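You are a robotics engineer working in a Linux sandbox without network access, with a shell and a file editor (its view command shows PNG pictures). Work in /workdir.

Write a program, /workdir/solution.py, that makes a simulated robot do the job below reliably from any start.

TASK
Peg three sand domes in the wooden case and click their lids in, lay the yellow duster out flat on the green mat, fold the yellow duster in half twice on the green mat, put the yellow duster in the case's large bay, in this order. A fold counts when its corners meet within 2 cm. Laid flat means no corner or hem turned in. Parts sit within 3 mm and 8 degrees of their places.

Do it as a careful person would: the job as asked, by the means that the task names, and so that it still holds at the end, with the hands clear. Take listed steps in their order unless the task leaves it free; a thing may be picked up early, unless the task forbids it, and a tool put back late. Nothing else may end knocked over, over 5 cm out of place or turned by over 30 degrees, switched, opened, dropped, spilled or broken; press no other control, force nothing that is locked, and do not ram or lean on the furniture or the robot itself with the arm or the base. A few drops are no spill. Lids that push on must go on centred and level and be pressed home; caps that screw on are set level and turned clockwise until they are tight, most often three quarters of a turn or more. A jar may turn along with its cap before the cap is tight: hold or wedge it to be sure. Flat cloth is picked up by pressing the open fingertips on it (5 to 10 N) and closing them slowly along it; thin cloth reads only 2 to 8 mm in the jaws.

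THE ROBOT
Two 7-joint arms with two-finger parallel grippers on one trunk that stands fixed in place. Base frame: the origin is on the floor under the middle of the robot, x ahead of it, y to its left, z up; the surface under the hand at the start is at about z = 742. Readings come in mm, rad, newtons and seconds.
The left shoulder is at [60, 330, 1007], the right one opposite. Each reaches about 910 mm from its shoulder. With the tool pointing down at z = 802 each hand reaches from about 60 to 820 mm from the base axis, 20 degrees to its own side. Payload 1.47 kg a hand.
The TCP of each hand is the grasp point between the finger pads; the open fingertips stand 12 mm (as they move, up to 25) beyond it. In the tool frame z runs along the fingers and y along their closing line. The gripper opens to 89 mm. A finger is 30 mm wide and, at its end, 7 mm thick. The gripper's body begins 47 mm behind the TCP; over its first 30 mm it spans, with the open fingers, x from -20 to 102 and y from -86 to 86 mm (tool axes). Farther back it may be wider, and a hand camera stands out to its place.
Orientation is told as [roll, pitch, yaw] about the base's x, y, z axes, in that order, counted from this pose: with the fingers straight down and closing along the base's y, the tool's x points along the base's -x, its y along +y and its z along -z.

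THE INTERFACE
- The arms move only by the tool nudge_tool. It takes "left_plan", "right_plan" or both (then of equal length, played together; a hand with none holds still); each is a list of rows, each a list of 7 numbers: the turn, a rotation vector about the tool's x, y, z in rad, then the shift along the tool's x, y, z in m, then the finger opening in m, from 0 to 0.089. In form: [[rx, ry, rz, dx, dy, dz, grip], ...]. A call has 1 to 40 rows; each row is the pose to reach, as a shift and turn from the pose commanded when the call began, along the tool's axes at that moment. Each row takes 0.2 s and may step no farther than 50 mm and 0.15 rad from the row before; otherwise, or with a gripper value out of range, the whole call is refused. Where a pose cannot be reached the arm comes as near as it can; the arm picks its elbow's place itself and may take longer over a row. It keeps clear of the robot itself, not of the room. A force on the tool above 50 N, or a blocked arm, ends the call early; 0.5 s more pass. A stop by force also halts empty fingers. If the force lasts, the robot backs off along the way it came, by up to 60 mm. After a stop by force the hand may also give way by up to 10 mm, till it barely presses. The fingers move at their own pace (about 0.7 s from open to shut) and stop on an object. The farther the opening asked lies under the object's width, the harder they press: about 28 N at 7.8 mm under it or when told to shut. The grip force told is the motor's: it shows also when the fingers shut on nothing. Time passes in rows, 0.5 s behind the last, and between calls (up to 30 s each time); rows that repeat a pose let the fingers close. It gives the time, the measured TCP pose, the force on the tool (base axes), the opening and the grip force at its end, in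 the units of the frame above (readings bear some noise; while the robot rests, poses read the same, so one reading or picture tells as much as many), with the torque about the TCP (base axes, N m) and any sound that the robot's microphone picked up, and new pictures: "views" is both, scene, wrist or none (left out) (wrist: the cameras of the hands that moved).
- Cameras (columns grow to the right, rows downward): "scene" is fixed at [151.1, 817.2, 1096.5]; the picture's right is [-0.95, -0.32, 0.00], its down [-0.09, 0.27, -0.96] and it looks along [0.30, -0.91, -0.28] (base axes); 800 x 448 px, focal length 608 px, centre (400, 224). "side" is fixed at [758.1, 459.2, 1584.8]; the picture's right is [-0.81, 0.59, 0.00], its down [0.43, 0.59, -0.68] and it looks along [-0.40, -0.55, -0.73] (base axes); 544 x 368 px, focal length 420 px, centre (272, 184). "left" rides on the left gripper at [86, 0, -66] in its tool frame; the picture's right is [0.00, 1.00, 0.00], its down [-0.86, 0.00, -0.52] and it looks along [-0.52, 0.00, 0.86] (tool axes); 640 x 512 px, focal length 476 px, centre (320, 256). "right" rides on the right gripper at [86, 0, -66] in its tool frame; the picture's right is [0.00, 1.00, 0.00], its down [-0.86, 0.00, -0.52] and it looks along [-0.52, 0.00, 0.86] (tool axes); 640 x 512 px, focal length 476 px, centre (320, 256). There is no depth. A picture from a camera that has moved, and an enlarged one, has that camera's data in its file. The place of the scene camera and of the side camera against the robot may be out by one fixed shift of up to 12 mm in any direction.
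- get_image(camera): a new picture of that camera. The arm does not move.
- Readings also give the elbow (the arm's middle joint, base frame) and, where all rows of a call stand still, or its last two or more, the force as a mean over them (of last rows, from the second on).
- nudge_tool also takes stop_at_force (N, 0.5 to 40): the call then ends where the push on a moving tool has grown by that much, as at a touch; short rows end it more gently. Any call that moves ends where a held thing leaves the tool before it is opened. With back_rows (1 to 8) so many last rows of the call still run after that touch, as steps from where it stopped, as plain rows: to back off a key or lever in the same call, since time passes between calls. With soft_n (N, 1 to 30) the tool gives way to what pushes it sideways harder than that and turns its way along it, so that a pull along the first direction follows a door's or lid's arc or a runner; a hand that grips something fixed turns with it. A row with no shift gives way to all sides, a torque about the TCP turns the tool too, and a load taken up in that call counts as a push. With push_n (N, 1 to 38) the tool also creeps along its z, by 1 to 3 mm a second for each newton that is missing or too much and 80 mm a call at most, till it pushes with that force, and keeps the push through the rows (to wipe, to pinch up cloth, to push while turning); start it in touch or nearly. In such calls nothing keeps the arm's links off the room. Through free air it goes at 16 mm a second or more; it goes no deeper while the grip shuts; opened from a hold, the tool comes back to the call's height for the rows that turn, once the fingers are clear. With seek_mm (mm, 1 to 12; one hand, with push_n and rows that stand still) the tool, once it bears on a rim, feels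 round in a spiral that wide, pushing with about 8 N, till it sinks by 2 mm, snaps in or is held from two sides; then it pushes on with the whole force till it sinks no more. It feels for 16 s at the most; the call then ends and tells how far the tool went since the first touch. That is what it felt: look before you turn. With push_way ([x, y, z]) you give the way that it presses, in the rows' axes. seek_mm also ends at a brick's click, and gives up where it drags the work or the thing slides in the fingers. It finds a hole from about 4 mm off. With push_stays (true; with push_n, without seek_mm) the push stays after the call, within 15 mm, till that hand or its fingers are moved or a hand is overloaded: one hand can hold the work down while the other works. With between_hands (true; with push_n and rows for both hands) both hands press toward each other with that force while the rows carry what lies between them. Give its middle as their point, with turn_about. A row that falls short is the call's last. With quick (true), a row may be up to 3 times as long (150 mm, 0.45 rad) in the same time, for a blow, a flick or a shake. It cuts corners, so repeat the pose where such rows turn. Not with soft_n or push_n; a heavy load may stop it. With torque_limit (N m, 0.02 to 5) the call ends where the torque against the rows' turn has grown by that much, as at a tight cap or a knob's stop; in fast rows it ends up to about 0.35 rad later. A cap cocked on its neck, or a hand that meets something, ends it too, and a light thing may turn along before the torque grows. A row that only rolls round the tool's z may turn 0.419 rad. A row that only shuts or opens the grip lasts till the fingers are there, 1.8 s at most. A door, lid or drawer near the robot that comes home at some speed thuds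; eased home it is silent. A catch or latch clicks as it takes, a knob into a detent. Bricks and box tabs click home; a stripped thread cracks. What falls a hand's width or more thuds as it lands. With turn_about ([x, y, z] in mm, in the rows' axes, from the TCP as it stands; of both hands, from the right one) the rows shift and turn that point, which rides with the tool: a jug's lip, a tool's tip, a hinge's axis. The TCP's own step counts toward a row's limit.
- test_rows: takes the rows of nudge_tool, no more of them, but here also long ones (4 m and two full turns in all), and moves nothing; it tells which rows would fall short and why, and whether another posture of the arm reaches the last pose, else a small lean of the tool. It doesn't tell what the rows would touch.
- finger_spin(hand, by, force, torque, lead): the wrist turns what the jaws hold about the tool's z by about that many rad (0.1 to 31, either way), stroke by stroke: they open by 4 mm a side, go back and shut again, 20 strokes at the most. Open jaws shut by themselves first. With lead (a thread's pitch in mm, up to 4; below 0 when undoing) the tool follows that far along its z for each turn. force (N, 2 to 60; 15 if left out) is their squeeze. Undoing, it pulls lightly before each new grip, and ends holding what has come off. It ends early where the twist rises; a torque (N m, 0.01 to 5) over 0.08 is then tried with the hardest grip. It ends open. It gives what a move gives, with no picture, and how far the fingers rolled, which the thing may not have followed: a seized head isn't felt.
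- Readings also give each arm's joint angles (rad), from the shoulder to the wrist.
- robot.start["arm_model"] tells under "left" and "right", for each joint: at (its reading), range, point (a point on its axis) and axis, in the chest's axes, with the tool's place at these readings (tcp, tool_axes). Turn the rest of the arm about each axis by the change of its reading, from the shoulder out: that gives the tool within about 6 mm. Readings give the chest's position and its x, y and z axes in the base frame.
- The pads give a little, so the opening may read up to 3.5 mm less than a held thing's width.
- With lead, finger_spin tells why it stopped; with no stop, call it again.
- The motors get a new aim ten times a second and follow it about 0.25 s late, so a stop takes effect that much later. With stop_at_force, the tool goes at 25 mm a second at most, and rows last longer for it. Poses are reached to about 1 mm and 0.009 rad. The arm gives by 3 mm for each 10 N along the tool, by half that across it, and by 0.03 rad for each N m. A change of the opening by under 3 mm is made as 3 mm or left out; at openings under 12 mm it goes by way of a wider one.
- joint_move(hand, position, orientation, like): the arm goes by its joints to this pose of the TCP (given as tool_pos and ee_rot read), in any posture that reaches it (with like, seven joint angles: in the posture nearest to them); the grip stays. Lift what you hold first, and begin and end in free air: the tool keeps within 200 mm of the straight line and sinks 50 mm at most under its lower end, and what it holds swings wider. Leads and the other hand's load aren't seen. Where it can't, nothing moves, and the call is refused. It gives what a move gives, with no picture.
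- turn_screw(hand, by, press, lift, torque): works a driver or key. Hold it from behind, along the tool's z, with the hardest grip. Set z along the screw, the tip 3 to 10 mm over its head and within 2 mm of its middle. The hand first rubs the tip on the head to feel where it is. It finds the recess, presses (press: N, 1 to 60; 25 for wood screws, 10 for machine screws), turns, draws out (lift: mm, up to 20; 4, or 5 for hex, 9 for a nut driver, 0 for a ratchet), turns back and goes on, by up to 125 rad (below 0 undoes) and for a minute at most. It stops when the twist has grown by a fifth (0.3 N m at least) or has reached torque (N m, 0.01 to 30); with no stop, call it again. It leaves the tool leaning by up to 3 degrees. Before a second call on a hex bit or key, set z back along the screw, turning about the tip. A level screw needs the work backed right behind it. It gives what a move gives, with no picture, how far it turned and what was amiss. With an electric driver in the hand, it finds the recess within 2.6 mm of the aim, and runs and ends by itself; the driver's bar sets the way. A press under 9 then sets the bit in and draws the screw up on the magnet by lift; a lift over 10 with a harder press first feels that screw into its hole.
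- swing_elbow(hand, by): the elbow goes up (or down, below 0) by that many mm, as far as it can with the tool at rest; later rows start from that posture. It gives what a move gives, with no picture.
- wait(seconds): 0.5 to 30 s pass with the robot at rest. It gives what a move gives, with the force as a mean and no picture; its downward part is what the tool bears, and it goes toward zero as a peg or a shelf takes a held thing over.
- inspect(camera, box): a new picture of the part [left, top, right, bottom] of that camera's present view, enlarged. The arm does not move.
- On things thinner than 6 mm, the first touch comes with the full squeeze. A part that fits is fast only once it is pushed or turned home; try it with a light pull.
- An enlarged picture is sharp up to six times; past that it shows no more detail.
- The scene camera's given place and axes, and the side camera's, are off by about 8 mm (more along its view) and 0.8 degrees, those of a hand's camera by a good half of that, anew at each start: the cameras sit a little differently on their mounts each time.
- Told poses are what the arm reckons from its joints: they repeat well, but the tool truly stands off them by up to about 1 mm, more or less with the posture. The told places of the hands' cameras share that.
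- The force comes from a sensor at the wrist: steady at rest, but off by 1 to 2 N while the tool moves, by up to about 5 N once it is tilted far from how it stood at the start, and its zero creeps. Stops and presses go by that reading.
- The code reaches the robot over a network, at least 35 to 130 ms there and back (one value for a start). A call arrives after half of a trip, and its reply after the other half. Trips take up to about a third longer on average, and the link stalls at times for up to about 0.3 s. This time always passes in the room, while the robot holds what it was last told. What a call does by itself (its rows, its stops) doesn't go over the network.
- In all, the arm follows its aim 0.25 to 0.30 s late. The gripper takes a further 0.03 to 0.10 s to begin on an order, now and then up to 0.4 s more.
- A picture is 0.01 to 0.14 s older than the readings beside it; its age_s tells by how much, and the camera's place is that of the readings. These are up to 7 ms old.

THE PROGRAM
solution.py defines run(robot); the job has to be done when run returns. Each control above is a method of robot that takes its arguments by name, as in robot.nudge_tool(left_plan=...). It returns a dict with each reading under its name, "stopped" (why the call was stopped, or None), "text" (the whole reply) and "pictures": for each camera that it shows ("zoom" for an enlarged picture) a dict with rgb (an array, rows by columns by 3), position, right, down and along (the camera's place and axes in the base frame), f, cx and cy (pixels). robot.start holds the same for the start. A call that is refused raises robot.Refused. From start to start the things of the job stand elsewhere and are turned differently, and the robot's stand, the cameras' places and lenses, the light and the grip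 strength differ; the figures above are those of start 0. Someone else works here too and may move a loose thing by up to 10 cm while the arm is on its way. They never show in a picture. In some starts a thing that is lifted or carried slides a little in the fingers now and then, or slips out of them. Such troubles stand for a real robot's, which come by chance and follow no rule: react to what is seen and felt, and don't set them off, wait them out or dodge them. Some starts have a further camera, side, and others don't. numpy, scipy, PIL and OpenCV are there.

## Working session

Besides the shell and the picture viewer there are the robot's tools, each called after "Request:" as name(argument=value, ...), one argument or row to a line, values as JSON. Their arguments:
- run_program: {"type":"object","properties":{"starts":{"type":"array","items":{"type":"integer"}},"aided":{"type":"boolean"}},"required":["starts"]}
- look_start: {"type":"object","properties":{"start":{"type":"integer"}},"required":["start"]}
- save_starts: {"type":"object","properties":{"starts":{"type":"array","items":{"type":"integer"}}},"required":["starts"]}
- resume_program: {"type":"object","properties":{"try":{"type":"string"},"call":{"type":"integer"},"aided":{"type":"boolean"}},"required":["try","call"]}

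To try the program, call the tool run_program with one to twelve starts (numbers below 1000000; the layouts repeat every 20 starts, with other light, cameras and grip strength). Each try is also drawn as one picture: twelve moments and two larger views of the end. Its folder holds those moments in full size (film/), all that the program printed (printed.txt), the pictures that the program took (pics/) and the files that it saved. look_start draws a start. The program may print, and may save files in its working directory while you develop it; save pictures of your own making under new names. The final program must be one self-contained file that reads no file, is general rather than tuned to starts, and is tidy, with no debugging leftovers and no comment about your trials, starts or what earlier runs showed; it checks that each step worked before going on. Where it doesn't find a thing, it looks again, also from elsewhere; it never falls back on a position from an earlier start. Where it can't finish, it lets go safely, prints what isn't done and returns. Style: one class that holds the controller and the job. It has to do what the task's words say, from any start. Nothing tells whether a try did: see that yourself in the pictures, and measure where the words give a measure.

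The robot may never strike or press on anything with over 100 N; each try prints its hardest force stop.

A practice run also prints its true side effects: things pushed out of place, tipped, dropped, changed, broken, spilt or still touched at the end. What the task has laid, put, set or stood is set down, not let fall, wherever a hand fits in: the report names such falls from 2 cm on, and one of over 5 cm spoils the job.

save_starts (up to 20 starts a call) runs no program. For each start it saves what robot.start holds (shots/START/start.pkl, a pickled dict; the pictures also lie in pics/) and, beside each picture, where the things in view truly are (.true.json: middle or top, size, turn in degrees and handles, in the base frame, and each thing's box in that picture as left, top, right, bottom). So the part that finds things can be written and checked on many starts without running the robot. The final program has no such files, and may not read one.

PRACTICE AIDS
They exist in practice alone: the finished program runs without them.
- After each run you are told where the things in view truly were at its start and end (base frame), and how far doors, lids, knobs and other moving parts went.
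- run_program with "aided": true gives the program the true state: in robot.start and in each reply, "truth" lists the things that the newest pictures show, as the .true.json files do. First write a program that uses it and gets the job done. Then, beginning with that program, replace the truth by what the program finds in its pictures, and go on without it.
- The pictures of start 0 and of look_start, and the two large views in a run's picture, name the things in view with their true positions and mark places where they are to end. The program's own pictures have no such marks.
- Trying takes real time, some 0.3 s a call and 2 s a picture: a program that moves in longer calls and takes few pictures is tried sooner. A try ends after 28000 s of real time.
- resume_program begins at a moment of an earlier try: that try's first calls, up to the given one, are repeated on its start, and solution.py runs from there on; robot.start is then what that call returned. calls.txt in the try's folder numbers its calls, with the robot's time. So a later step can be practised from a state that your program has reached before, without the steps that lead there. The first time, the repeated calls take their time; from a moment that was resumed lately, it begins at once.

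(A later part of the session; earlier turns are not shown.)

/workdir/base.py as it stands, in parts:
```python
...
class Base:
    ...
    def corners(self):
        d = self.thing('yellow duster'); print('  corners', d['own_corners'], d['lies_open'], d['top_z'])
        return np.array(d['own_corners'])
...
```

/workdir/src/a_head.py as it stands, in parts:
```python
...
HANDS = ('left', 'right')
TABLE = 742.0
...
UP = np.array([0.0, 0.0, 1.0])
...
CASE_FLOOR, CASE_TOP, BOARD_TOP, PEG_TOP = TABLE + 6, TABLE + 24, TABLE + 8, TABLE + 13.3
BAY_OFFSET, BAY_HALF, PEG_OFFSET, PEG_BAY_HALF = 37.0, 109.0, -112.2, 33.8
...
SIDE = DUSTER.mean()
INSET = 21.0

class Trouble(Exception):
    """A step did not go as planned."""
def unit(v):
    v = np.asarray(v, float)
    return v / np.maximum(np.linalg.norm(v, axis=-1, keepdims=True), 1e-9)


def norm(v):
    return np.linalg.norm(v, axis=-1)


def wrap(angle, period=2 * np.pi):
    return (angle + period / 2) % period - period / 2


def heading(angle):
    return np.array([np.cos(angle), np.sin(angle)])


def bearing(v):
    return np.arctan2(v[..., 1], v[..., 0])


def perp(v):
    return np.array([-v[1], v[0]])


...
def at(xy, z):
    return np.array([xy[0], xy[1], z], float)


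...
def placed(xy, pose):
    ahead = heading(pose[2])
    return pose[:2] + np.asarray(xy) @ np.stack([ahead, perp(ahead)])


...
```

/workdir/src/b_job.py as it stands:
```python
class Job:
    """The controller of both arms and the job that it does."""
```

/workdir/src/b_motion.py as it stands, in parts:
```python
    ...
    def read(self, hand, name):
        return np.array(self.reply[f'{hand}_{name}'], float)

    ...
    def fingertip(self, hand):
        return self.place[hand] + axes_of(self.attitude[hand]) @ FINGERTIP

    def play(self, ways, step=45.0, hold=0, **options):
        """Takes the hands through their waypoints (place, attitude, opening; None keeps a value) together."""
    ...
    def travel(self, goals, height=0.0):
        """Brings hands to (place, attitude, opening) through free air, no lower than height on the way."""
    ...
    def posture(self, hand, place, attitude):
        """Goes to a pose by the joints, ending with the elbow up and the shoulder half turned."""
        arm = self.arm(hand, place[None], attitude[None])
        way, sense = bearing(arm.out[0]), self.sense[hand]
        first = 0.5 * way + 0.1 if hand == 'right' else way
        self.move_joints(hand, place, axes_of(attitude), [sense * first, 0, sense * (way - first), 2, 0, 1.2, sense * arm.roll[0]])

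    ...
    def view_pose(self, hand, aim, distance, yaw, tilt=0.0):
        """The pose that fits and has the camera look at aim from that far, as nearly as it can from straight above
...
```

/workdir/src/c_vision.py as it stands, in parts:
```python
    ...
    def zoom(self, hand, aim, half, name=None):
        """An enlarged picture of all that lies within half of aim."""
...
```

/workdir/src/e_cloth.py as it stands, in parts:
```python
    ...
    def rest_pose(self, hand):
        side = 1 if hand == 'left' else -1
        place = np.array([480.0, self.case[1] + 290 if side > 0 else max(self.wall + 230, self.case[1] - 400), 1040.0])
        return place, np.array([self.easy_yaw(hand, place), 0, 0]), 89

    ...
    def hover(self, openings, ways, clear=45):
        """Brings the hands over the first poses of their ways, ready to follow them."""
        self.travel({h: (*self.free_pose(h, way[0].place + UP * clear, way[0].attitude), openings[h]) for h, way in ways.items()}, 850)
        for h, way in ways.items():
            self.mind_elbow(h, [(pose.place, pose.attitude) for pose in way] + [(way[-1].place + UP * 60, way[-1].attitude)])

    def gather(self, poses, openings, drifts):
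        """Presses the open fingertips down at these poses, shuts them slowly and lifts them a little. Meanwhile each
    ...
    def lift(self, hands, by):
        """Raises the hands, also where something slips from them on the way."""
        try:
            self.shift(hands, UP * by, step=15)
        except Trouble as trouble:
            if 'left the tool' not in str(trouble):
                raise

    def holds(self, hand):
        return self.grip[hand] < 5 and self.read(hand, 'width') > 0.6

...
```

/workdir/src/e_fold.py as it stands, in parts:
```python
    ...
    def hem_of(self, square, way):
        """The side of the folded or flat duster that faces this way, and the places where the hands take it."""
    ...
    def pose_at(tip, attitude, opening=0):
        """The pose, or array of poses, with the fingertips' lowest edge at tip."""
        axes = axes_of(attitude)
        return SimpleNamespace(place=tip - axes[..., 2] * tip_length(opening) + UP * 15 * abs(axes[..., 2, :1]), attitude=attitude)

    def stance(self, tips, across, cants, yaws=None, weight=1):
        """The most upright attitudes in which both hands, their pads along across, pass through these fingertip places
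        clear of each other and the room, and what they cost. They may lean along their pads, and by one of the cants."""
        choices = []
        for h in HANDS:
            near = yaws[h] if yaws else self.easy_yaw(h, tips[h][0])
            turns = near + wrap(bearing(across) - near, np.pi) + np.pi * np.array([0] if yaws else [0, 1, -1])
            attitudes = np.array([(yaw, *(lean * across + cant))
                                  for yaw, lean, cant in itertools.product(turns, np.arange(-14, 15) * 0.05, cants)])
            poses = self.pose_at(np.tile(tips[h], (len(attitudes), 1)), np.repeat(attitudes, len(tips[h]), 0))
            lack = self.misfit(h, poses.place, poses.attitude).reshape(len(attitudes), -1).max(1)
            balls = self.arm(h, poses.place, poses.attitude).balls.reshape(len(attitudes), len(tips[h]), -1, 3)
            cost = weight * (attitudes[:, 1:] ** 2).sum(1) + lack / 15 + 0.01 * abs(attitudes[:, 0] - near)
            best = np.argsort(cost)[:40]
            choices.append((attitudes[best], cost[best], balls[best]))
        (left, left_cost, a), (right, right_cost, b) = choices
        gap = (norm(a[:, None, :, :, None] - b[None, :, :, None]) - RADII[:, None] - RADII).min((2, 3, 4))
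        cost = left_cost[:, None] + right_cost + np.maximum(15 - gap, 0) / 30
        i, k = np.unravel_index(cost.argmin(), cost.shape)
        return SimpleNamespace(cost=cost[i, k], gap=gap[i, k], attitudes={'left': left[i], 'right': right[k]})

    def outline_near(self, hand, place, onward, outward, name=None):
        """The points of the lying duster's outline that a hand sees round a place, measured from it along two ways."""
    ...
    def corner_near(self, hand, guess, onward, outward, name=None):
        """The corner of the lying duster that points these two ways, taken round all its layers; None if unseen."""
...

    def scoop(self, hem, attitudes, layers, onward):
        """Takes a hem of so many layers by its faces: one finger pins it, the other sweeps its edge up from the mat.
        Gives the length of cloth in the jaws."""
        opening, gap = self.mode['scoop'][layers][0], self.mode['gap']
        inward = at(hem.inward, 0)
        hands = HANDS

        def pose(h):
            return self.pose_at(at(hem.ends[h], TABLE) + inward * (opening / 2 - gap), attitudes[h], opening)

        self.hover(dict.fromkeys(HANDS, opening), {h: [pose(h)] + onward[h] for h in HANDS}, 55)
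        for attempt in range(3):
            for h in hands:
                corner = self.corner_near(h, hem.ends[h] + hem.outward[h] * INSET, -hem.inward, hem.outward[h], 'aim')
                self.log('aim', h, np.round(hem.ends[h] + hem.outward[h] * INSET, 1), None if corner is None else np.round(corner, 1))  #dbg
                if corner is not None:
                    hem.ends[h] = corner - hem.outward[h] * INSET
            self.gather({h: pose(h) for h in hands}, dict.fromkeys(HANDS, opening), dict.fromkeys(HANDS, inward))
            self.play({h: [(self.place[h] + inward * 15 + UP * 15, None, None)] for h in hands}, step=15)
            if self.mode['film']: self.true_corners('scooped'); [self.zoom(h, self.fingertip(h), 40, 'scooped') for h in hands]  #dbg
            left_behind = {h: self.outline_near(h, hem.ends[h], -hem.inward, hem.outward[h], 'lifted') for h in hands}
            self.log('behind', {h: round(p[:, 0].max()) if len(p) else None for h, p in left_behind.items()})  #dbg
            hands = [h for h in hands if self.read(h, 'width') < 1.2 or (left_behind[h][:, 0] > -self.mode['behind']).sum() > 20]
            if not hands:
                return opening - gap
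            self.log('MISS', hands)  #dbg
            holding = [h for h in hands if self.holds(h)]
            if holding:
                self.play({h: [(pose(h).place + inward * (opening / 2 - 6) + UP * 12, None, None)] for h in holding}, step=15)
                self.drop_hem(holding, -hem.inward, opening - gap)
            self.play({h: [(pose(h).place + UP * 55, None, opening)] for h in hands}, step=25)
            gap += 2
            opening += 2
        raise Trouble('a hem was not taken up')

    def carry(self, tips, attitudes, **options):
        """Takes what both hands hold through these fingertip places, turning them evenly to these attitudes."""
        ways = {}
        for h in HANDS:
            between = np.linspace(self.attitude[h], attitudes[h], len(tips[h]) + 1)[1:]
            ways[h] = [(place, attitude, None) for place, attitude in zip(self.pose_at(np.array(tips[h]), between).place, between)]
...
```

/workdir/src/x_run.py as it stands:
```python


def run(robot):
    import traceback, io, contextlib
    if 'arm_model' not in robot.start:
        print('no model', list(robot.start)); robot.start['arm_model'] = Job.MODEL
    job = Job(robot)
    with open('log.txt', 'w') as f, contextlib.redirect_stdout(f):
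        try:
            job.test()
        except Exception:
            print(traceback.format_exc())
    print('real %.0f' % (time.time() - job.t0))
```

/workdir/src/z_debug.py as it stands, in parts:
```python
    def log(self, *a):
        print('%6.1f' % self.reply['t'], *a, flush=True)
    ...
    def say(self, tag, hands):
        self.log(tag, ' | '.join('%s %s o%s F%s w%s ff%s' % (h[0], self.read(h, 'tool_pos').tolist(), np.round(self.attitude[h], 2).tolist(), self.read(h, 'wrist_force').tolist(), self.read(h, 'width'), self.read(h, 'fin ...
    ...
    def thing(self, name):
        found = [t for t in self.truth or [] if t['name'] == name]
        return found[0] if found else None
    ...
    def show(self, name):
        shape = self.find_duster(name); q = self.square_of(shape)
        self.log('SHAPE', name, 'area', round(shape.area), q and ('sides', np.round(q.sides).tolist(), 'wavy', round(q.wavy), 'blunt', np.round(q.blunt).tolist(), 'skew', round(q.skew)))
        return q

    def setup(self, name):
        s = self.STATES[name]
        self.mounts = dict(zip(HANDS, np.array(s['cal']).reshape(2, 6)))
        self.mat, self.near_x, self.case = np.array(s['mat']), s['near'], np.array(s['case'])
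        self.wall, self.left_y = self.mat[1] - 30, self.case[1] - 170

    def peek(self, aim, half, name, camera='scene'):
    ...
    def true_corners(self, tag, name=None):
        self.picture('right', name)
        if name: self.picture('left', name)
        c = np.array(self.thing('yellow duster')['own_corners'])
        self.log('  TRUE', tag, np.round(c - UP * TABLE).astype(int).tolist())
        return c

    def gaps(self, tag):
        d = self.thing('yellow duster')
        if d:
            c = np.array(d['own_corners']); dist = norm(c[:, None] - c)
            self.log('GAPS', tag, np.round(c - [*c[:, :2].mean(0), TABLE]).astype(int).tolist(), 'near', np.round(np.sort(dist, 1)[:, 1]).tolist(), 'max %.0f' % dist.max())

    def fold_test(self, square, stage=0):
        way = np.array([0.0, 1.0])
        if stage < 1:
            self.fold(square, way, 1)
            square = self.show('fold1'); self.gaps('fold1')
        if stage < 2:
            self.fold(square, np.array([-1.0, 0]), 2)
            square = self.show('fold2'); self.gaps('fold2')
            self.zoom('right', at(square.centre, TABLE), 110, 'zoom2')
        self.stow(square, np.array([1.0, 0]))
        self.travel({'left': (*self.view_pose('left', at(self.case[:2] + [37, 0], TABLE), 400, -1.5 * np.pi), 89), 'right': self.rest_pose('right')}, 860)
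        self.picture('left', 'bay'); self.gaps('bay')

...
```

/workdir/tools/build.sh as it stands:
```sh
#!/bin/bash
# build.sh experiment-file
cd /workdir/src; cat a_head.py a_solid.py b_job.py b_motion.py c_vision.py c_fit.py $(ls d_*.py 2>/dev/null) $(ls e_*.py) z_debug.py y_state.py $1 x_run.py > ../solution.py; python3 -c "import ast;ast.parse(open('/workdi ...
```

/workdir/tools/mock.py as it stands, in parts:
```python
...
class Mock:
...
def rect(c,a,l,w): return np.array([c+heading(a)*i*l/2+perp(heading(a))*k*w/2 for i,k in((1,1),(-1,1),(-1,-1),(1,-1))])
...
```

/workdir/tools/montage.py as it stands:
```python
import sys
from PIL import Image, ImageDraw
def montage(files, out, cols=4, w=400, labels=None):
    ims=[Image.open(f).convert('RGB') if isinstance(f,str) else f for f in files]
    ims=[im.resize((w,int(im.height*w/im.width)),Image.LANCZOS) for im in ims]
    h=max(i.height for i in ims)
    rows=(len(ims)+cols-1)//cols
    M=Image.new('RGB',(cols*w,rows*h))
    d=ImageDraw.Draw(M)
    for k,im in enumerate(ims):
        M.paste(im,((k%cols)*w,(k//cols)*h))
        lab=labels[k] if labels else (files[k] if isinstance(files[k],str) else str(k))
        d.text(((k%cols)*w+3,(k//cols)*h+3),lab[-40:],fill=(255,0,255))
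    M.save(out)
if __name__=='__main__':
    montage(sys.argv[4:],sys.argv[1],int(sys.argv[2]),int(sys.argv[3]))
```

```bash
cd /workdir && cp src/e_fold.py tmp/e_fold_025.py && python3 - <<'E'
s=open('src/e_fold.py').read()
a=s.index('    def scoop(self, hem')
new='''    def scoop(self, hem, attitudes, layers, onward):
        """Takes up a hem of so many layers: one finger pins it while the other sweeps its edge in."""
        opening, gap, _ = self.mode['scoop'][layers]
        inward = at(hem.inward, 0)
        hands = HANDS

        def pose(h):
            return self.pose_at(at(hem.ends[h], TABLE) + inward * (opening / 2 - gap), attitudes[h], opening)

        self.hover(dict.fromkeys(HANDS, opening), {h: [pose(h)] + onward[h] for h in HANDS}, 55)
        for attempt in range(3):
            for h in hands:
                corner = self.corner_near(h, hem.ends[h] + hem.outward[h] * INSET, -hem.inward, hem.outward[h], 'aim')
                self.log('aim', h, np.round(hem.ends[h] + hem.outward[h] * INSET, 1), None if corner is None else np.round(corner, 1))  #dbg
                if corner is not None:
                    hem.ends[h] = corner - hem.outward[h] * INSET
            self.gather({h: pose(h) for h in hands}, dict.fromkeys(HANDS, opening), dict.fromkeys(HANDS, inward))
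            if self.mode['film']: self.true_corners('scooped'); [self.zoom(h, self.fingertip(h), 40, 'scooped') for h in hands]  #dbg
            left_behind = {h: self.outline_near(h, hem.ends[h], -hem.inward, hem.outward[h], 'lifted') for h in hands}
            self.log('behind', {h: round(p[:, 0].max()) if len(p) else None for h, p in left_behind.items()})  #dbg
            if all(self.read(h, 'width') > 1.2 and (left_behind[h][:, 0] > -self.mode['behind']).sum() < 20 for h in hands):
                return
            self.log('MISS')  #dbg
            self.play({h: [(pose(h).place + inward * opening / 2 + UP * (3 + 2 * layers), None, None)] for h in hands}, step=15)
            self.drop_hem(-hem.inward, opening)
            self.play({h: [(pose(h).place + UP * 55, None, opening)] for h in hands}, step=25)
            gap -= 5
        raise Trouble('a hem was not taken up')

    def carry(self, tips, attitudes, **options):
        """Takes what both hands hold through these fingertip places, turning them evenly to these attitudes."""
        ways = {}
        for h in HANDS:
            between = np.linspace(self.attitude[h], attitudes[h], len(tips[h]) + 1)[1:]
            ways[h] = [(place, attitude, None) for place, attitude in zip(self.pose_at(np.array(tips[h]), between).place, between)]
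        self.play(ways, **options)
        if not all(self.holds(h) for h in HANDS):
            raise Trouble('the duster slipped')

    def drop_hem(self, outward, opening):
        """Opens the outer fingers, so that the hem springs out flat, and lifts the hands."""
        self.play({h: [(self.place[h] + at(outward, 0) * w / 2, None, w) for w in np.linspace(14, opening + 8, 3)] for h in HANDS}, hold=2)
        if self.mode['film']: self.true_corners('open'); [self.zoom(h, self.fingertip(h), 40, 'open') for h in HANDS]  #dbg
        self.lift(HANDS, 45)

    def plan_carry(self, hem, cant, legs, origin, inward):
        """How the hands take a hem and carry it along legs of fingertip places (inward from origin, height)."""
        across = perp(inward) * np.sign(perp(inward) @ hem.across)
        span = norm(hem.ends['left'] - hem.ends['right'])
        taking = self.stance({h: np.array([at(end + hem.inward * u, TABLE + z) for u, z in ((10, 0), (40, 30))]) for h, end in hem.ends.items()},
                             hem.across, [hem.inward * cant], weights=(3, 20))
        yaws = {h: taking.attitudes[h][0] + wrap(bearing(across) - bearing(hem.across)) for h in HANDS}
        tips = [{h: np.array([at(origin + s * across * span / 2 + inward * u, z) for u, z in leg]) for h, s in zip(HANDS, (1, -1))} for leg in legs]
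        stances = [self.stance(leg, across, np.outer([0, 0.2, 0.4, 0.6, -0.2] if leg is not tips[-1] else [0], inward), yaws) for leg in tips]
        self.log('PLAN', *map(self.brief, [taking] + stances), sep='\\n    ')  #dbg
        if max(stance.cost for stance in stances) > 3:
            raise Trouble('the duster is out of reach')
        onward = {h: [self.pose_at(leg[h][-1], stance.attitudes[h]) for leg, stance in zip(tips, stances)] for h in HANDS}
        return SimpleNamespace(taking=taking.attitudes, onward=onward, across=across, span=span,
                               legs=[(leg, stance.attitudes) for leg, stance in zip(tips, stances)])

    def fold(self, square, origin, inward, layers):
        """Hangs the duster by one hem, lays its lower half out from origin on and brings that hem back over it,
        aiming at the corners that the hands see there."""
        hem = self.hem_of(square, -inward)
        opening, gap, cant = self.mode['scoop'][layers]
        half, held = hem.length / 2, opening - gap
        hang, arm = hem.length - held, half - held
        legs = [[(held + 15, 0.5 * hang), (-15, hang + 20)], [(25, hang + 10), (65, hang - 10), (110, hang - 45), (half + 25, arm + 60)],
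                [(half + 10, arm - 15), (half - 0.2 * arm, 0.8 * arm)], [(half - 0.55 * arm, 0.58 * arm), (held + 15, 28), (held, 3 + 4 * layers)]]
        plan = self.plan_carry(hem, cant, [[(u, TABLE + z) for u, z in leg] for leg in legs], origin, inward)
        if self.mode['film']: self.true_corners('before')  #dbg
        self.scoop(hem, plan.taking, layers, plan.onward)
        for leg in plan.legs[:-1]:
            self.carry(*leg, step=30, hold=leg is plan.legs[0])
            if self.mode['film']: self.true_corners('leg'); self.peek(at(origin + inward * 80, TABLE + 100), 220, 'leg')  #dbg
        tips, attitudes = plan.legs[-1]
        self.carry({h: tips[h][:1] for h in HANDS}, attitudes, step=25, hold=1)
        outward = dict(zip(HANDS, (plan.across, -plan.across)))
        guess = {h: origin + outward[h] * (plan.span / 2 + INSET) for h in HANDS}
        seen = {h: self.corner_near(h, guess[h], -inward, outward[h], 'corner') for h in HANDS}
        self.log('corners', {h: (np.round(guess[h]).tolist(), None if seen[h] is None else np.round(seen[h], 1).tolist()) for h in HANDS})  #dbg
        if self.mode['film']: self.true_corners('look')  #dbg
        off = {h: seen[h] - guess[h] for h in HANDS if seen[h] is not None}
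        left, right = (guess[h] + off.get(h, sum(off.values(), np.zeros(2))) for h in HANDS)
        across = unit(left - right)
        inward = perp(across) * np.sign(perp(across) @ inward)
        self.carry({h: [at((left + right) / 2 + s * across * plan.span / 2 + inward * (u - self.mode['over']), TABLE + z) for u, z in legs[-1][1:]]
                    for h, s in zip(HANDS, (1, -1))}, attitudes, step=14, hold=1)
        self.say('end', HANDS)  #dbg
        if self.mode['film']: self.true_corners('end')  #dbg
        self.drop_hem(-inward, opening)

    def stow(self, square):
        """Hangs the folded duster by its near hems and lays it in the bay from the far wall on."""
        inward = heading(self.case[2])
        hem = self.hem_of(square, -inward)
        opening, gap, cant = self.mode['scoop'][4]
        held = opening - gap
        hang = hem.length - held
        origin = placed([BAY_OFFSET - hem.length / 2, 0], self.case)
        legs = [[(hem.length - 20, hang + 55)], [(hem.length + 5, hang + 20), (hem.length - 35, hang - 10)], [(held + 45, 0.55 * hang), (held + 10, 30), (held, 12)]]
        plan = self.plan_carry(hem, cant, [[(u, CASE_FLOOR + z) for u, z in leg] for leg in legs], origin, inward)
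        if self.mode['film']: self.true_corners('before')  #dbg
        self.scoop(hem, plan.taking, 4, plan.onward)
        self.carry({h: [self.fingertip(h) + at(hem.inward * u, z) for u, z in ((15, 0.5 * hang), (60, hang + 35))] for h in HANDS}, plan.taking, step=25)
        if self.mode['film']: self.true_corners('up'); self.peek(self.fingertip('left') - UP * 80, 110, 'up')  #dbg
        for leg, step in zip(plan.legs, (25, 15, 15)):
            self.carry(*leg, step=step, hold=2)
            if self.mode['film']: self.true_corners('leg'); self.peek(at(self.case[:2] + [40, 0], TABLE + 60), 130, 'leg')  #dbg
        self.say('end', HANDS)  #dbg
        self.drop_hem(-inward, opening - 6)
'''
s=s[:a]+new
s=s.replace("def stance(self, tips, across, cants, yaws=None, weight=1):","def stance(self, tips, across, cants, yaws=None, weights=(1, 1)):")
s=s.replace("        choices = []\n        for h in HANDS:\n            near =","        choices = []\n        for h, weight in zip(HANDS, weights):\n            near =")
s=s.replace("np.arange(-14, 15) * 0.05, cants","np.arange(-16, 17) * 0.05, cants")
open('src/e_fold.py','w').write(s)
s=open('src/z_debug.py').read()
a=s.index('    def fold_test'); b=s.index("        self.travel({'left': (*self.view_pose('left', at(self.case[:2] + [37")
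s=s[:a]+'''    def fold_test(self, square, stage=0):
        if stage < 1:
            self.fold(square, np.array([self.near_x + 10 + np.ptp(square.corners[:, 0]) / 2, self.left_y - 10]), np.array([0, -1.0]), 1)
            square = self.show('fold1'); self.gaps('fold1')
        if stage < 2:
            self.fold(square, np.array([self.near_x + 20, self.left_y - 100]), np.array([1.0, 0]), 2)
            square = self.show('fold2'); self.gaps('fold2')
            self.zoom('right', at(square.centre, TABLE), 110, 'zoom2')
        self.stow(square)
'''+s[b:]
open('src/z_debug.py','w').write(s)
E
sed -i 's/^INSET = 21.0/INSET = 24.0/' src/a_head.py
cat > src/x_scoop.py <<'E'

    MODE = dict(film=True, tuck=5, scoop={1: (36, -7, 0.0), 2: (38, 5, 0.07), 4: (44, 5, 0.11)}, rise=3, behind=8, over=2)

    def test(self):
        self.setup('021_start33')
        self.mode = dict(self.MODE)
        self.fold_test(self.show('flat'))
E
cat > tools/mockfold.py <<'E'
import sys; sys.path[:0]=['/workdir','/workdir/tools']
from mock import *
import os; os.chdir('/workdir/tmp')
for k in map(int,sys.argv[1:]):
    m=Mock(k); j=Job(m); m.job=j; j.say=lambda *a:None; j.keep=lambda *a:None; j.cloth_truth=lambda:None; j.gaps=lambda *a:None; j.zoom=lambda *a:None
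    j.log=lambda *a,**k:(print(*a,**k) if a[0] in ('PLAN','elbow','MISS') else None)
    c=j.thing('wooden case')['centre']; x0=max(c[0]-166,330+0.5*max(0,c[1]-70)); yl=c[1]-170; o=np.array([x0,yl])
    j.case=np.r_[c[:2],0.]; j.mat=j.case[:2]-[191,660]; j.wall=j.mat[1]-30; j.near_x=x0; j.left_y=yl
    j.mode=dict(j.MODE,film=False); j.outline_near=lambda *a:np.zeros((0,2))
    print('=====',k,c); j.posture('left',*j.rest_pose('left')[:2]); j.posture('right',*j.rest_pose('right')[:2]); t=time.time()
    dx=float(os.environ.get('DX',20))
    j.corner_near=lambda *a:None
    m.polys=[rect(o+[dx+156,-173],0,312,330),rect(o+[166,-92],0,312,165),rect(o+[100,-100],0,158,165)]
    j.fold_test(j.show('flat'))
    print('cpu',time.time()-t,'margin',m.marg)
E
sed -i 's/    def log(self, \*a):/    def log(self, *a, **k):/; s/self.reply\[.t.\], \*a, flush=True)/self.reply["t"], *a, flush=True, **k)/' src/z_debug.py; head -3 src/z_debug.py
tools/build.sh x_scoop.py && python3 tools/mockfold.py 13 6 15 0 2>&1 | cut -c1-200
```

```text
    def log(self, *a, **k):
        print('%6.1f' % self.reply["t"], *a, flush=True, **k)
    def notes(self):
===== 13 [490.0, 50.0, 754.0]
PLAN
    cost 0.12 gap 14 [[-3.14, 0.15, 0.0], [-3.14, 0.0, -0.0]]
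    cost 0.04 gap 17 [[-3.14, 0.05, -0.2], [-3.14, 0.0, -0.0]]
    cost 0.20 gap 26 [[-3.14, 0.0, -0.4], [-3.14, -0.0, 0.2]]
    cost 0.16 gap 32 [[-3.14, 0.0, -0.4], [-3.14, 0.0, -0.0]]
    cost 0.12 gap 19 [[-3.14, 0.35, 0.0], [-3.14, 0.0, -0.0]]
   GAP -9 [ 362. -186.  913.] [ 629. -188.  912.] {}
PLAN
    cost 0.19 gap 22 [[-1.57, 0.07, -0.1], [-4.71, 0.07, 0.0]]
    cost 0.01 gap 22 [[-1.57, 0.0, -0.05], [-4.71, 0.0, 0.05]]
    cost 0.01 gap 22 [[-1.57, 0.0, -0.05], [-4.71, 0.0, 0.05]]
    cost 0.01 gap 22 [[-1.57, 0.0, -0.05], [-4.71, 0.0, 0.05]]
    cost 0.01 gap 22 [[-1.57, 0.0, -0.05], [-4.71, 0.0, 0.05]]
PLAN
    cost 0.53 gap 23 [[-1.57, 0.11, -0.15], [-4.71, 0.11, -0.05]]
    cost 0.01 gap 23 [[-1.57, 0.0, -0.05], [-4.71, 0.0, 0.05]]
    cost 0.01 gap 23 [[-1.57, 0.0, -0.05], [-4.71, 0.0, 0.05]]
    cost 0.01 gap 23 [[-1.57, 0.0, -0.05], [-4.71, 0.0, 0.05]]
cpu 2.1507821083068848 margin 263.7293018131624
===== 6 [440.0, 0.0, 754.0]
PLAN
    cost 0.20 gap 18 [[-3.14, 0.25, -0.0], [-3.14, -0.0, 0.0]]
    cost 0.08 gap 19 [[-3.14, 0.0, -0.2], [-3.14, -0.0, 0.2]]
    cost 0.32 gap 12 [[-3.14, -0.05, -0.4], [-3.14, 0.1, 0.2]]
    cost 0.16 gap 18 [[-3.14, 0.0, -0.4], [-3.14, 0.0, -0.0]]
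    cost 0.18 gap 15 [[-3.14, 0.4, 0.0], [-3.14, 0.15, 0.0]]
   GAP -18 [ 361. -236.  914.] [ 629. -240.  912.] {}
PLAN
    cost 0.19 gap 22 [[-1.57, 0.07, -0.1], [-4.71, 0.07, -0.0]]
    cost 0.01 gap 22 [[-1.57, 0.0, -0.05], [-4.71, 0.0, 0.05]]
    cost 0.05 gap 16 [[-1.57, 0.2, -0.05], [-4.71, 0.0, 0.1]]
    cost 0.01 gap 22 [[-1.57, 0.0, -0.1], [-4.71, 0.0, 0.0]]
    cost 0.01 gap 19 [[-1.57, 0.0, -0.05], [-4.71, 0.0, 0.05]]
PLAN
    cost 0.59 gap 18 [[-1.57, 0.11, -0.05], [-4.71, 0.11, 0.05]]
    cost 0.01 gap 23 [[-1.57, 0.0, -0.05], [-4.71, 0.0, 0.05]]
    cost 0.01 gap 23 [[-1.57, 0.0, -0.05], [-4.71, 0.0, 0.05]]
    cost 0.01 gap 23 [[-1.57, 0.0, -0.05], [-4.71, 0.0, 0.05]]
cpu 2.059083938598633 margin 313.01990262982235
===== 15 [540.0, 200.0, 754.0]
PLAN
    cost 0.53 gap 15 [[-3.14, 0.15, -0.0], [-3.14, 0.15, -0.0]]
    cost 0.20 gap 15 [[-3.14, 0.2, 0.0], [-3.14, 0.35, 0.2]]
    cost 0.15 gap 16 [[-3.14, 0.05, -0.2], [-3.14, 0.25, 0.2]]
    cost 0.04 gap 18 [[-3.14, 0.05, -0.2], [-3.14, 0.0, -0.0]]
    cost 0.12 gap 15 [[-3.14, 0.3, 0.0], [-3.14, 0.15, 0.0]]
elbow right 3 [-8. 42.]
PLAN
    cost 0.19 gap 22 [[-1.57, 0.07, -0.1], [-4.71, 0.07, 0.0]]
    cost 0.04 gap 19 [[-1.57, 0.0, 0.0], [-4.71, -0.2, 0.05]]
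    cost 0.01 gap 22 [[-1.57, 0.0, -0.1], [-4.71, 0.0, 0.0]]
    cost 0.01 gap 22 [[-1.57, 0.0, -0.05], [-4.71, 0.0, 0.05]]
    cost 0.01 gap 22 [[-1.57, 0.0, -0.05], [-4.71, 0.0, 0.05]]
elbow right -5 [ 5. 32.]
PLAN
    cost 0.35 gap 22 [[-1.57, 0.11, -0.1], [-4.71, 0.11, 0.0]]
    cost 0.08 gap 40 [[-1.57, 0.0, 0.0], [-4.71, 0.2, 0.2]]
    cost 0.10 gap 44 [[-1.57, 0.0, 0.0], [-4.71, 0.2, 0.25]]
    cost 0.01 gap 22 [[-1.57, 0.0, -0.05], [-4.71, 0.0, 0.05]]
cpu 2.532524585723877 margin 166.78442056295592
===== 0 [390.0, 50.0, 754.0]
PLAN
    cost 0.12 gap 14 [[-3.14, 0.15, 0.0], [-3.14, 0.0, -0.0]]
    cost 0.04 gap 17 [[-3.14, 0.05, -0.2], [-3.14, 0.0, -0.0]]
    cost 0.20 gap 26 [[-3.14, 0.0, -0.4], [-3.14, -0.0, 0.2]]
    cost 0.16 gap 32 [[-3.14, 0.0, -0.4], [-3.14, 0.0, -0.0]]
    cost 0.12 gap 19 [[-3.14, 0.35, 0.0], [-3.14, 0.0, -0.0]]
   GAP -9 [ 362. -186.  913.] [ 629. -188.  912.] {}
PLAN
    cost 0.19 gap 22 [[-1.57, 0.07, -0.1], [-4.71, 0.07, 0.0]]
    cost 0.01 gap 22 [[-1.57, 0.0, -0.05], [-4.71, 0.0, 0.05]]
    cost 0.01 gap 22 [[-1.57, 0.0, -0.05], [-4.71, 0.0, 0.05]]
    cost 0.01 gap 22 [[-1.57, 0.0, -0.05], [-4.71, 0.0, 0.05]]
    cost 0.01 gap 22 [[-1.57, 0.0, -0.05], [-4.71, 0.0, 0.05]]
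PLAN
    cost 0.52 gap 23 [[-1.57, 0.11, -0.15], [-4.71, 0.11, -0.05]]
    cost 0.01 gap 23 [[-1.57, 0.0, -0.05], [-4.71, 0.0, 0.05]]
    cost 0.01 gap 23 [[-1.57, 0.0, -0.05], [-4.71, 0.0, 0.05]]
    cost 0.01 gap 23 [[-1.57, 0.0, -0.05], [-4.71, 0.0, 0.05]]
cpu 2.2545835971832275 margin 263.5046550811383
```

```bash
cd /workdir && python3 - <<'E'
s=open('src/e_fold.py').read()
a=s.index('        ways = {}\n        for h in HANDS:\n            between'); b=s.index('        if not all(self.holds(h) for h in HANDS):')
s=s[:a]+'''        self.play({h: [(place, attitudes[h], None) for place in self.pose_at(np.array(tips[h]), attitudes[h]).place] for h in HANDS}, **options)
'''+s[b:]
s=s.replace(", turning them evenly to these attitudes."," in these attitudes.")
open('src/e_fold.py','w').write(s)
E
tools/build.sh x_scoop.py && python3 tools/mockfold.py 13 6 15 11 2>&1 | grep -v "cost\|PLAN"| cut -c1-200
```

```text
===== 13 [490.0, 50.0, 754.0]
cpu 1.6611440181732178 margin 262.6828059789552
===== 6 [440.0, 0.0, 754.0]
cpu 1.5077157020568848 margin 311.2859621604569
===== 15 [540.0, 200.0, 754.0]
elbow right 3 [-8. 42.]
elbow right -4 [ 7. 32.]
cpu 1.7049646377563477 margin 167.5745961750804
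===== 11 [540.0, 200.0, 754.0]
elbow right 3 [-8. 42.]
elbow right -4 [ 7. 33.]
cpu 1.7290678024291992 margin 167.87257452115614
```

Request:
resume_program(
  try="021_start33",
  call=65,
  aided=true,
)

```text
start 33: the program ran to its end; ended at 247 s after 128 calls; force stops 0; side effects: none; picture: runs/026_start33/film.png
truly, at the start (base frame, mm): collared sand dome middle [369.0, 291.0, 768.0], turned 6.0 degrees; collared sand dome middle [368.0, 217.0, 768.0], turned -101.0 degrees; collared sand dome middle [553.0, 291.0, 768.0], turned 117.0 degrees; cast lid middle [561.0, 212.0, 749.0], turned 26.0 degrees; cast lid middle [471.0, 174.0, 748.0], turned -125.0 degrees; cast lid middle [434.0, 319.0, 748.0], turned 56.0 degrees; yellow duster middle [544.0, -340.0, 763.0], its own corners [[526.0, -365.0, 743.0], [427.0, -418.0, 757.0], [511.0, -357.0, 796.0], [676.0, -335.0, 744.0]], 28% lying open; green mat top [691.0, 10.0, 742.0], turned -90.0 degrees; case's large bay top [527.0, 50.0, 748.0], turned -90.0 degrees; dome board middle [455.0, 250.0, 746.0], turned -90.0 degrees; wooden case middle [490.0, 50.0, 754.0], turned -90.0 degrees
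truly, at the end (base frame, mm): collared sand dome middle [369.0, 291.0, 768.0], turned 6.0 degrees; collared sand dome middle [368.0, 217.0, 768.0], turned -101.0 degrees; collared sand dome middle [553.0, 291.0, 768.0], turned 117.0 degrees; cast lid middle [561.0, 212.0, 749.0], turned 26.0 degrees; cast lid middle [471.0, 174.0, 748.0], turned -125.0 degrees; cast lid middle [434.0, 319.0, 748.0], turned 56.0 degrees; yellow duster middle [540.0, 23.0, 759.0], its own corners [[468.0, -3.0, 758.0], [554.0, -23.0, 768.0], [456.0, 138.0, 749.0], [433.0, 95.0, 751.0]], 32% lying open; green mat top [691.0, 10.0, 742.0], turned -90.0 degrees; case's large bay top [527.0, 50.0, 748.0], turned -90.0 degrees; wooden case middle [490.0, 50.0, 754.0], turned -90.0 degrees; dome board middle [455.0, 250.0, 746.0], turned -90.0 degrees
real 484
```

```bash
cd /workdir && grep -v PIC runs/026_start33/log.txt | cut -c1-260; ls runs/026_start33/*.png | xargs -n1 basename | tr '\n' ' '
```

```text
 125.8   TRUE corners [[688, -514, 743], [376, -509, 746], [376, -180, 748], [687, -178, 744]] open 1.0 top 751.0 dist [312, 329, 311, 336, 457, 454]
 125.8 SHAPE flat area 103700 ('sides', [314.0, 334.0, 312.0, 330.0], 'wavy', 3, 'blunt', [0.0, 3.0, 2.0, 4.0], 'skew', 7)
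 125.8
    PLAN
    cost 0.30 gap 15 [[-3.15, 0.3, -0.0], [-3.15, -0.0, 0.0]]
    cost 0.04 gap 17 [[-3.14, 0.05, -0.2], [-3.14, 0.0, -0.0]]
    cost 0.20 gap 26 [[-3.14, 0.0, -0.4], [-3.14, -0.0, 0.2]]
    cost 0.16 gap 31 [[-3.14, 0.0, -0.4], [-3.14, 0.0, -0.0]]
    cost 0.12 gap 19 [[-3.14, 0.35, 0.0], [-3.14, 0.0, -0.0]]
 125.8   TRUE before [[688, -514, 1], [376, -509, 4], [376, -180, 6], [687, -178, 2]]
 129.1 aim left [ 374.9 -175.8] [ 373.3 -178.2]
 129.1 aim right [ 686.9 -177.5] [ 688.1 -176.8]
 132.6 press l [392.9, -205.3, 770.8] o[-3.15, 0.3, -0.01] F[-1.8, 1.2, 7.3] w36.0 ff0.6 | r [665.0, -201.0, 768.1] o[-3.15, 0.01, 0.0] F[-1.6, 0.1, 8.2] w35.7 ff0.8
 140.5 shut l [394.2, -221.4, 771.1] o[-3.15, 0.3, -0.0] F[0.2, 0.6, 4.8] w2.1 ff23.7 | r [664.7, -218.4, 768.2] o[-3.14, -0.0, -0.0] F[-0.4, 0.6, 4.0] w0.0 ff8.1
 141.4 STOPPED stopped in row 2 (right hand): the held thing left the tool; the commanded pose is now the measured one []
 141.4 lifted l [393.5, -220.3, 793.7] o[-3.15, 0.3, 0.0] F[-0.3, 0.2, 0.5] w2.1 ff22.8 | r [664.0, -218.7, 790.6] o[-3.14, -0.0, -0.0] F[-0.4, 0.5, 0.0] w0.0 ff7.6
 141.4   TRUE scooped [[693, -509, 1], [380, -508, 3], [382, -220, 23], [681, -174, 1]]
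 141.4 behind {'left': -15, 'right': 4}
 141.4 MISS
 145.6   TRUE open [[693, -509, 1], [380, -508, 3], [373, -198, 6], [681, -173, 1]]
 148.9 aim left [ 373.3 -178.2] [ 372.  -190.7]
 148.9 aim right [ 688.1 -176.8] [ 682.8 -172.6]
 152.4 press l [391.2, -222.2, 770.0] o[-3.15, 0.3, -0.0] F[-1.8, 1.4, 7.6] w36.0 ff0.7 | r [659.5, -202.2, 767.9] o[-3.15, 0.01, 0.0] F[-2.5, -0.8, 8.8] w36.8 ff1.0
 156.1 shut l [392.0, -238.6, 771.0] o[-3.14, 0.3, -0.0] F[-0.1, 1.0, 4.3] w2.4 ff22.4 | r [659.1, -218.5, 768.3] o[-3.15, 0.01, 0.0] F[-1.4, 0.3, 5.0] w2.4 ff22.7
 157.1 lifted l [391.5, -237.0, 792.6] o[-3.14, 0.3, 0.0] F[0.0, 0.2, 0.7] w2.4 ff21.8 | r [658.3, -219.6, 790.9] o[-3.15, 0.0, 0.0] F[-0.5, 0.3, 0.0] w2.4 ff22.8
 157.1   TRUE scooped [[700, -502, 1], [386, -508, 3], [375, -236, 23], [678, -211, 9]]
 157.1 behind {'left': -24, 'right': -42}
 161.4   TRUE leg [[662, -123, 26], [349, -145, 26], [342, -113, 310], [648, -104, 294]]
 164.5   TRUE leg [[661, -186, 8], [363, -222, 1], [343, -319, 185], [649, -308, 172]]
 166.6   TRUE leg [[661, -186, 8], [363, -222, 1], [341, -269, 99], [648, -260, 85]]
 168.8 corners {'left': ([341.0, -130.0], None), 'right': ([653.0, -130.0], None)}
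 168.8   TRUE look [[661, -186, 8], [363, -222, 1], [345, -228, 66], [649, -217, 59]]
 171.9 end l [357.3, -170.4, 777.5] o[-3.14, 0.35, 0.0] F[0.7, 0.1, 0.9] w2.4 ff22.0 | r [629.4, -170.7, 773.5] o[-3.14, 0.0, 0.0] F[-1.9, 0.0, 0.3] w2.4 ff22.3
 171.9   TRUE end [[661, -185, 1], [365, -221, 1], [347, -170, 3], [649, -155, 1]]
 173.6   TRUE open [[661, -185, 1], [365, -220, 1], [347, -136, 2], [644, -129, 1]]
 178.6   TRUE corners [[661, -185, 743], [365, -220, 743], [347, -136, 744], [644, -129, 743]] open 0.56 top 758.0 dist [298, 85, 297, 58, 317, 293]
 178.6 SHAPE fold1 area 58072 ('sides', [187.0, 322.0, 185.0, 308.0], 'wavy', 8, 'blunt', [4.0, 4.0, 5.0, 7.0], 'skew', 10)
 178.6 GAPS fold1 [[157, -18, 1], [-139, -52, 1], [-157, 32, 2], [140, 38, 1]] near [59.0, 86.0, 86.0, 59.0] max 318
 178.6
    PLAN
    cost 0.16 gap 15 [[-1.59, 0.07, -0.0], [-4.74, 0.07, -0.0]]
    cost 0.00 gap 15 [[-1.57, 0.0, 0.0], [-4.71, 0.0, 0.0]]
    cost 0.00 gap 29 [[-1.57, 0.0, -0.05], [-4.71, 0.0, 0.0]]
    cost 0.00 gap 15 [[-1.57, 0.0, 0.0], [-4.71, 0.0, 0.0]]
    cost 0.00 gap 15 [[-1.57, 0.0, 0.0], [-4.71, 0.0, 0.0]]
 178.6   TRUE before [[661, -185, 1], [365, -220, 1], [347, -136, 2], [644, -129, 1]]
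 182.0 aim left [ 347.2 -131.1] [ 347.4 -131.1]
 182.0 aim right [ 342.9 -318. ] [ 344.3 -317.3]
 185.5 press l [359.9, -155.3, 767.6] o[-1.6, 0.07, -0.0] F[-1.7, 3.8, 9.3] w38.8 ff1.7 | r [357.7, -293.2, 767.7] o[-4.74, 0.06, -0.0] F[-2.9, -0.8, 8.4] w38.5 ff2.3
 188.8 shut l [378.0, -156.3, 768.3] o[-1.59, 0.07, -0.01] F[0.2, -2.4, 2.5] w2.4 ff18.8 | r [375.3, -293.7, 769.8] o[-4.73, 0.07, 0.0] F[0.1, 3.1, 0.8] w5.9 ff23.9
 189.9 lifted l [377.5, -156.1, 791.7] o[-1.59, 0.07, -0.0] F[-0.3, -2.5, 0.1] w2.4 ff18.8 | r [374.9, -293.2, 793.9] o[-4.73, 0.07, 0.0] F[-0.1, 3.1, -0.3] w5.6 ff23.9
 189.9   TRUE scooped [[659, -188, 1], [366, -221, 1], [379, -137, 40], [645, -130, 1]]
 189.9 behind {'left': -32, 'right': -34}
 194.5   TRUE leg [[306, -247, 1], [304, -268, 258], [334, -131, 317], [357, -129, 20]]
 197.4   TRUE leg [[340, -251, 1], [490, -256, 139], [533, -131, 201], [392, -131, 1]]
 199.5   TRUE leg [[342, -253, 1], [461, -264, 43], [483, -131, 114], [392, -131, 1]]
 201.6 corners {'left': ([350.0, -126.0], [389.9, -130.7]), 'right': ([350.0, -313.0], [343.9, -313.6])}
 201.6   TRUE look [[342, -253, 1], [443, -257, 26], [440, -132, 87], [392, -131, 1]]
 204.7 end l [412.6, -163.1, 778.5] o[-1.58, -0.0, -0.0] F[-2.1, -5.2, 0.2] w2.4 ff18.3 | r [381.6, -297.0, 779.4] o[-4.71, 0.0, 0.0] F[1.7, 5.6, 0.3] w5.6 ff24.0
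 204.7   TRUE end [[330, -258, 1], [431, -264, 15], [413, -144, 27], [389, -129, 1]]
 206.4   TRUE open [[331, -254, 1], [433, -263, 16], [391, -125, 2], [392, -127, 1]]
 212.2   TRUE corners [[331, -254, 743], [433, -263, 758], [383, -128, 745], [392, -127, 743]] open 0.32 top 777.0 dist [103, 144, 9, 140, 136, 142]
 212.2 SHAPE fold2 area 31634 ('sides', [170.0, 217.0, 138.0, 198.0], 'wavy', 19, 'blunt', [17.0, 7.0, 6.0, 3.0], 'skew', 36)
 212.2 GAPS fold2 [[-54, -61, 1], [48, -70, 16], [-2, 65, 3], [7, 66, 1]] near [103.0, 103.0, 9.0, 9.0] max 145
 212.2
    PLAN
    cost 0.38 gap 26 [[-1.91, 0.09, -0.08], [-5.05, 0.09, -0.08]]
    cost 0.00 gap 26 [[-1.57, 0.0, 0.0], [-4.71, 0.0, 0.0]]
    cost 0.00 gap 26 [[-1.57, 0.0, 0.0], [-4.71, 0.0, 0.0]]
    cost 0.00 gap 26 [[-1.57, 0.0, 0.0], [-4.71, 0.0, 0.0]]
 212.2   TRUE before [[331, -254, 1], [433, -263, 16], [383, -128, 3], [392, -127, 1]]
 215.9 aim left [ 395.4 -127.1] [ 386.1 -118.8]
 215.9 aim right [ 330.3 -313.7] [ 323.9 -301.3]
 219.6 press l [393.0, -146.0, 769.0] o[-1.91, 0.08, -0.08] F[-2.6, 3.1, 7.3] w44.4 ff1.8 | r [345.5, -282.7, 769.1] o[-5.04, 0.08, -0.08] F[-1.9, -1.0, 5.1] w44.4 ff0.9
 223.5 shut l [412.9, -152.5, 769.4] o[-1.91, 0.09, -0.09] F[-0.7, 0.2, 2.1] w12.2 ff23.7 | r [365.6, -289.6, 771.6] o[-5.04, 0.08, -0.08] F[-0.7, 0.7, 2.4] w7.3 ff23.6
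 224.5 lifted l [412.8, -151.6, 793.8] o[-1.91, 0.09, -0.09] F[-0.5, 0.3, 0.3] w12.2 ff24.3 | r [364.6, -289.9, 796.2] o[-5.04, 0.08, -0.08] F[-0.5, 0.4, -0.5] w7.3 ff24.0
 224.5   TRUE scooped [[371, -277, 38], [436, -266, 18], [417, -136, 24], [404, -130, 1]]
 224.5 behind {'left': -21, 'right': -18}
 228.6   TRUE up [[429, -296, 188], [448, -289, 98], [474, -156, 175], [406, -114, 1]]
 232.9   TRUE leg [[583, -9, 185], [595, 2, 96], [579, 142, 174], [431, 90, 9]]
 235.8   TRUE leg [[568, -9, 120], [582, -15, 39], [564, 142, 109], [432, 91, 9]]
 239.3   TRUE leg [[489, -9, 29], [552, -21, 26], [483, 142, 17], [433, 94, 8]]
 239.3 end l [487.6, 125.3, 785.2] o[-1.57, 0.0, 0.0] F[-0.1, 0.1, -0.1] w12.2 ff23.7 | r [489.3, -23.9, 786.9] o[-4.72, 0.01, 0.0] F[0.4, 0.3, 3.0] w2.4 ff23.9
 241.4   TRUE open [[468, -3, 14], [554, -22, 26], [455, 138, 7], [433, 95, 9]]
 247.2 GAPS bay [[-10, -55, 16], [76, -75, 26], [-22, 86, 7], [-45, 43, 9]] near [89.0, 89.0, 49.0, 49.0] max 189
film.png p01_flat_right.png p02_aim_left.png p03_aim_right.png p04_scooped_left.png p05_scooped_right.png p06_lifted_left.png p07_lifted_right.png p08_open_left.png p09_open_right.png p10_aim_left.png p11_aim_right.png p12_scooped_left.png p13_scooped_right.png p14_lifted_left.png p15_lifted_right.png p16_leg.png p17_leg.png p18_leg.png p19_corner_left.png p20_corner_right.png p21_open_left.png p22_open_right.png p23_fold1_right.png p24_aim_left.png p25_aim_right.png p26_scooped_left.png p27_scooped_right.png p28_lifted_left.png p29_lifted_right.png p30_leg.png p31_leg.png p32_leg.png p33_corner_left.png p34_corner_right.png p35_open_left.png p36_open_right.png p37_fold2_right.png p38_zoom2_right.png p39_aim_left.png p40_aim_right.png p41_scooped_left.png p42_scooped_right.png p43_lifted_left.png p44_lifted_right.png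 p45_up.png p46_leg.png p47_leg.png p48_leg.png p49_open_left.png p50_open_right.png p51_bay_left.png 
```

```bash
cd /workdir/runs/026_start33 && python3 ../../tools/montage.py ../../tmp/m.png 4 480 p04*.png p05*.png p12*.png p13*.png p16*.png p17*.png p18*.png p19*.png p20*.png p21*.png p22*.png p23*.png p26*.png p27*.png p35*.png p36*.png
```

```text
(no output)
```

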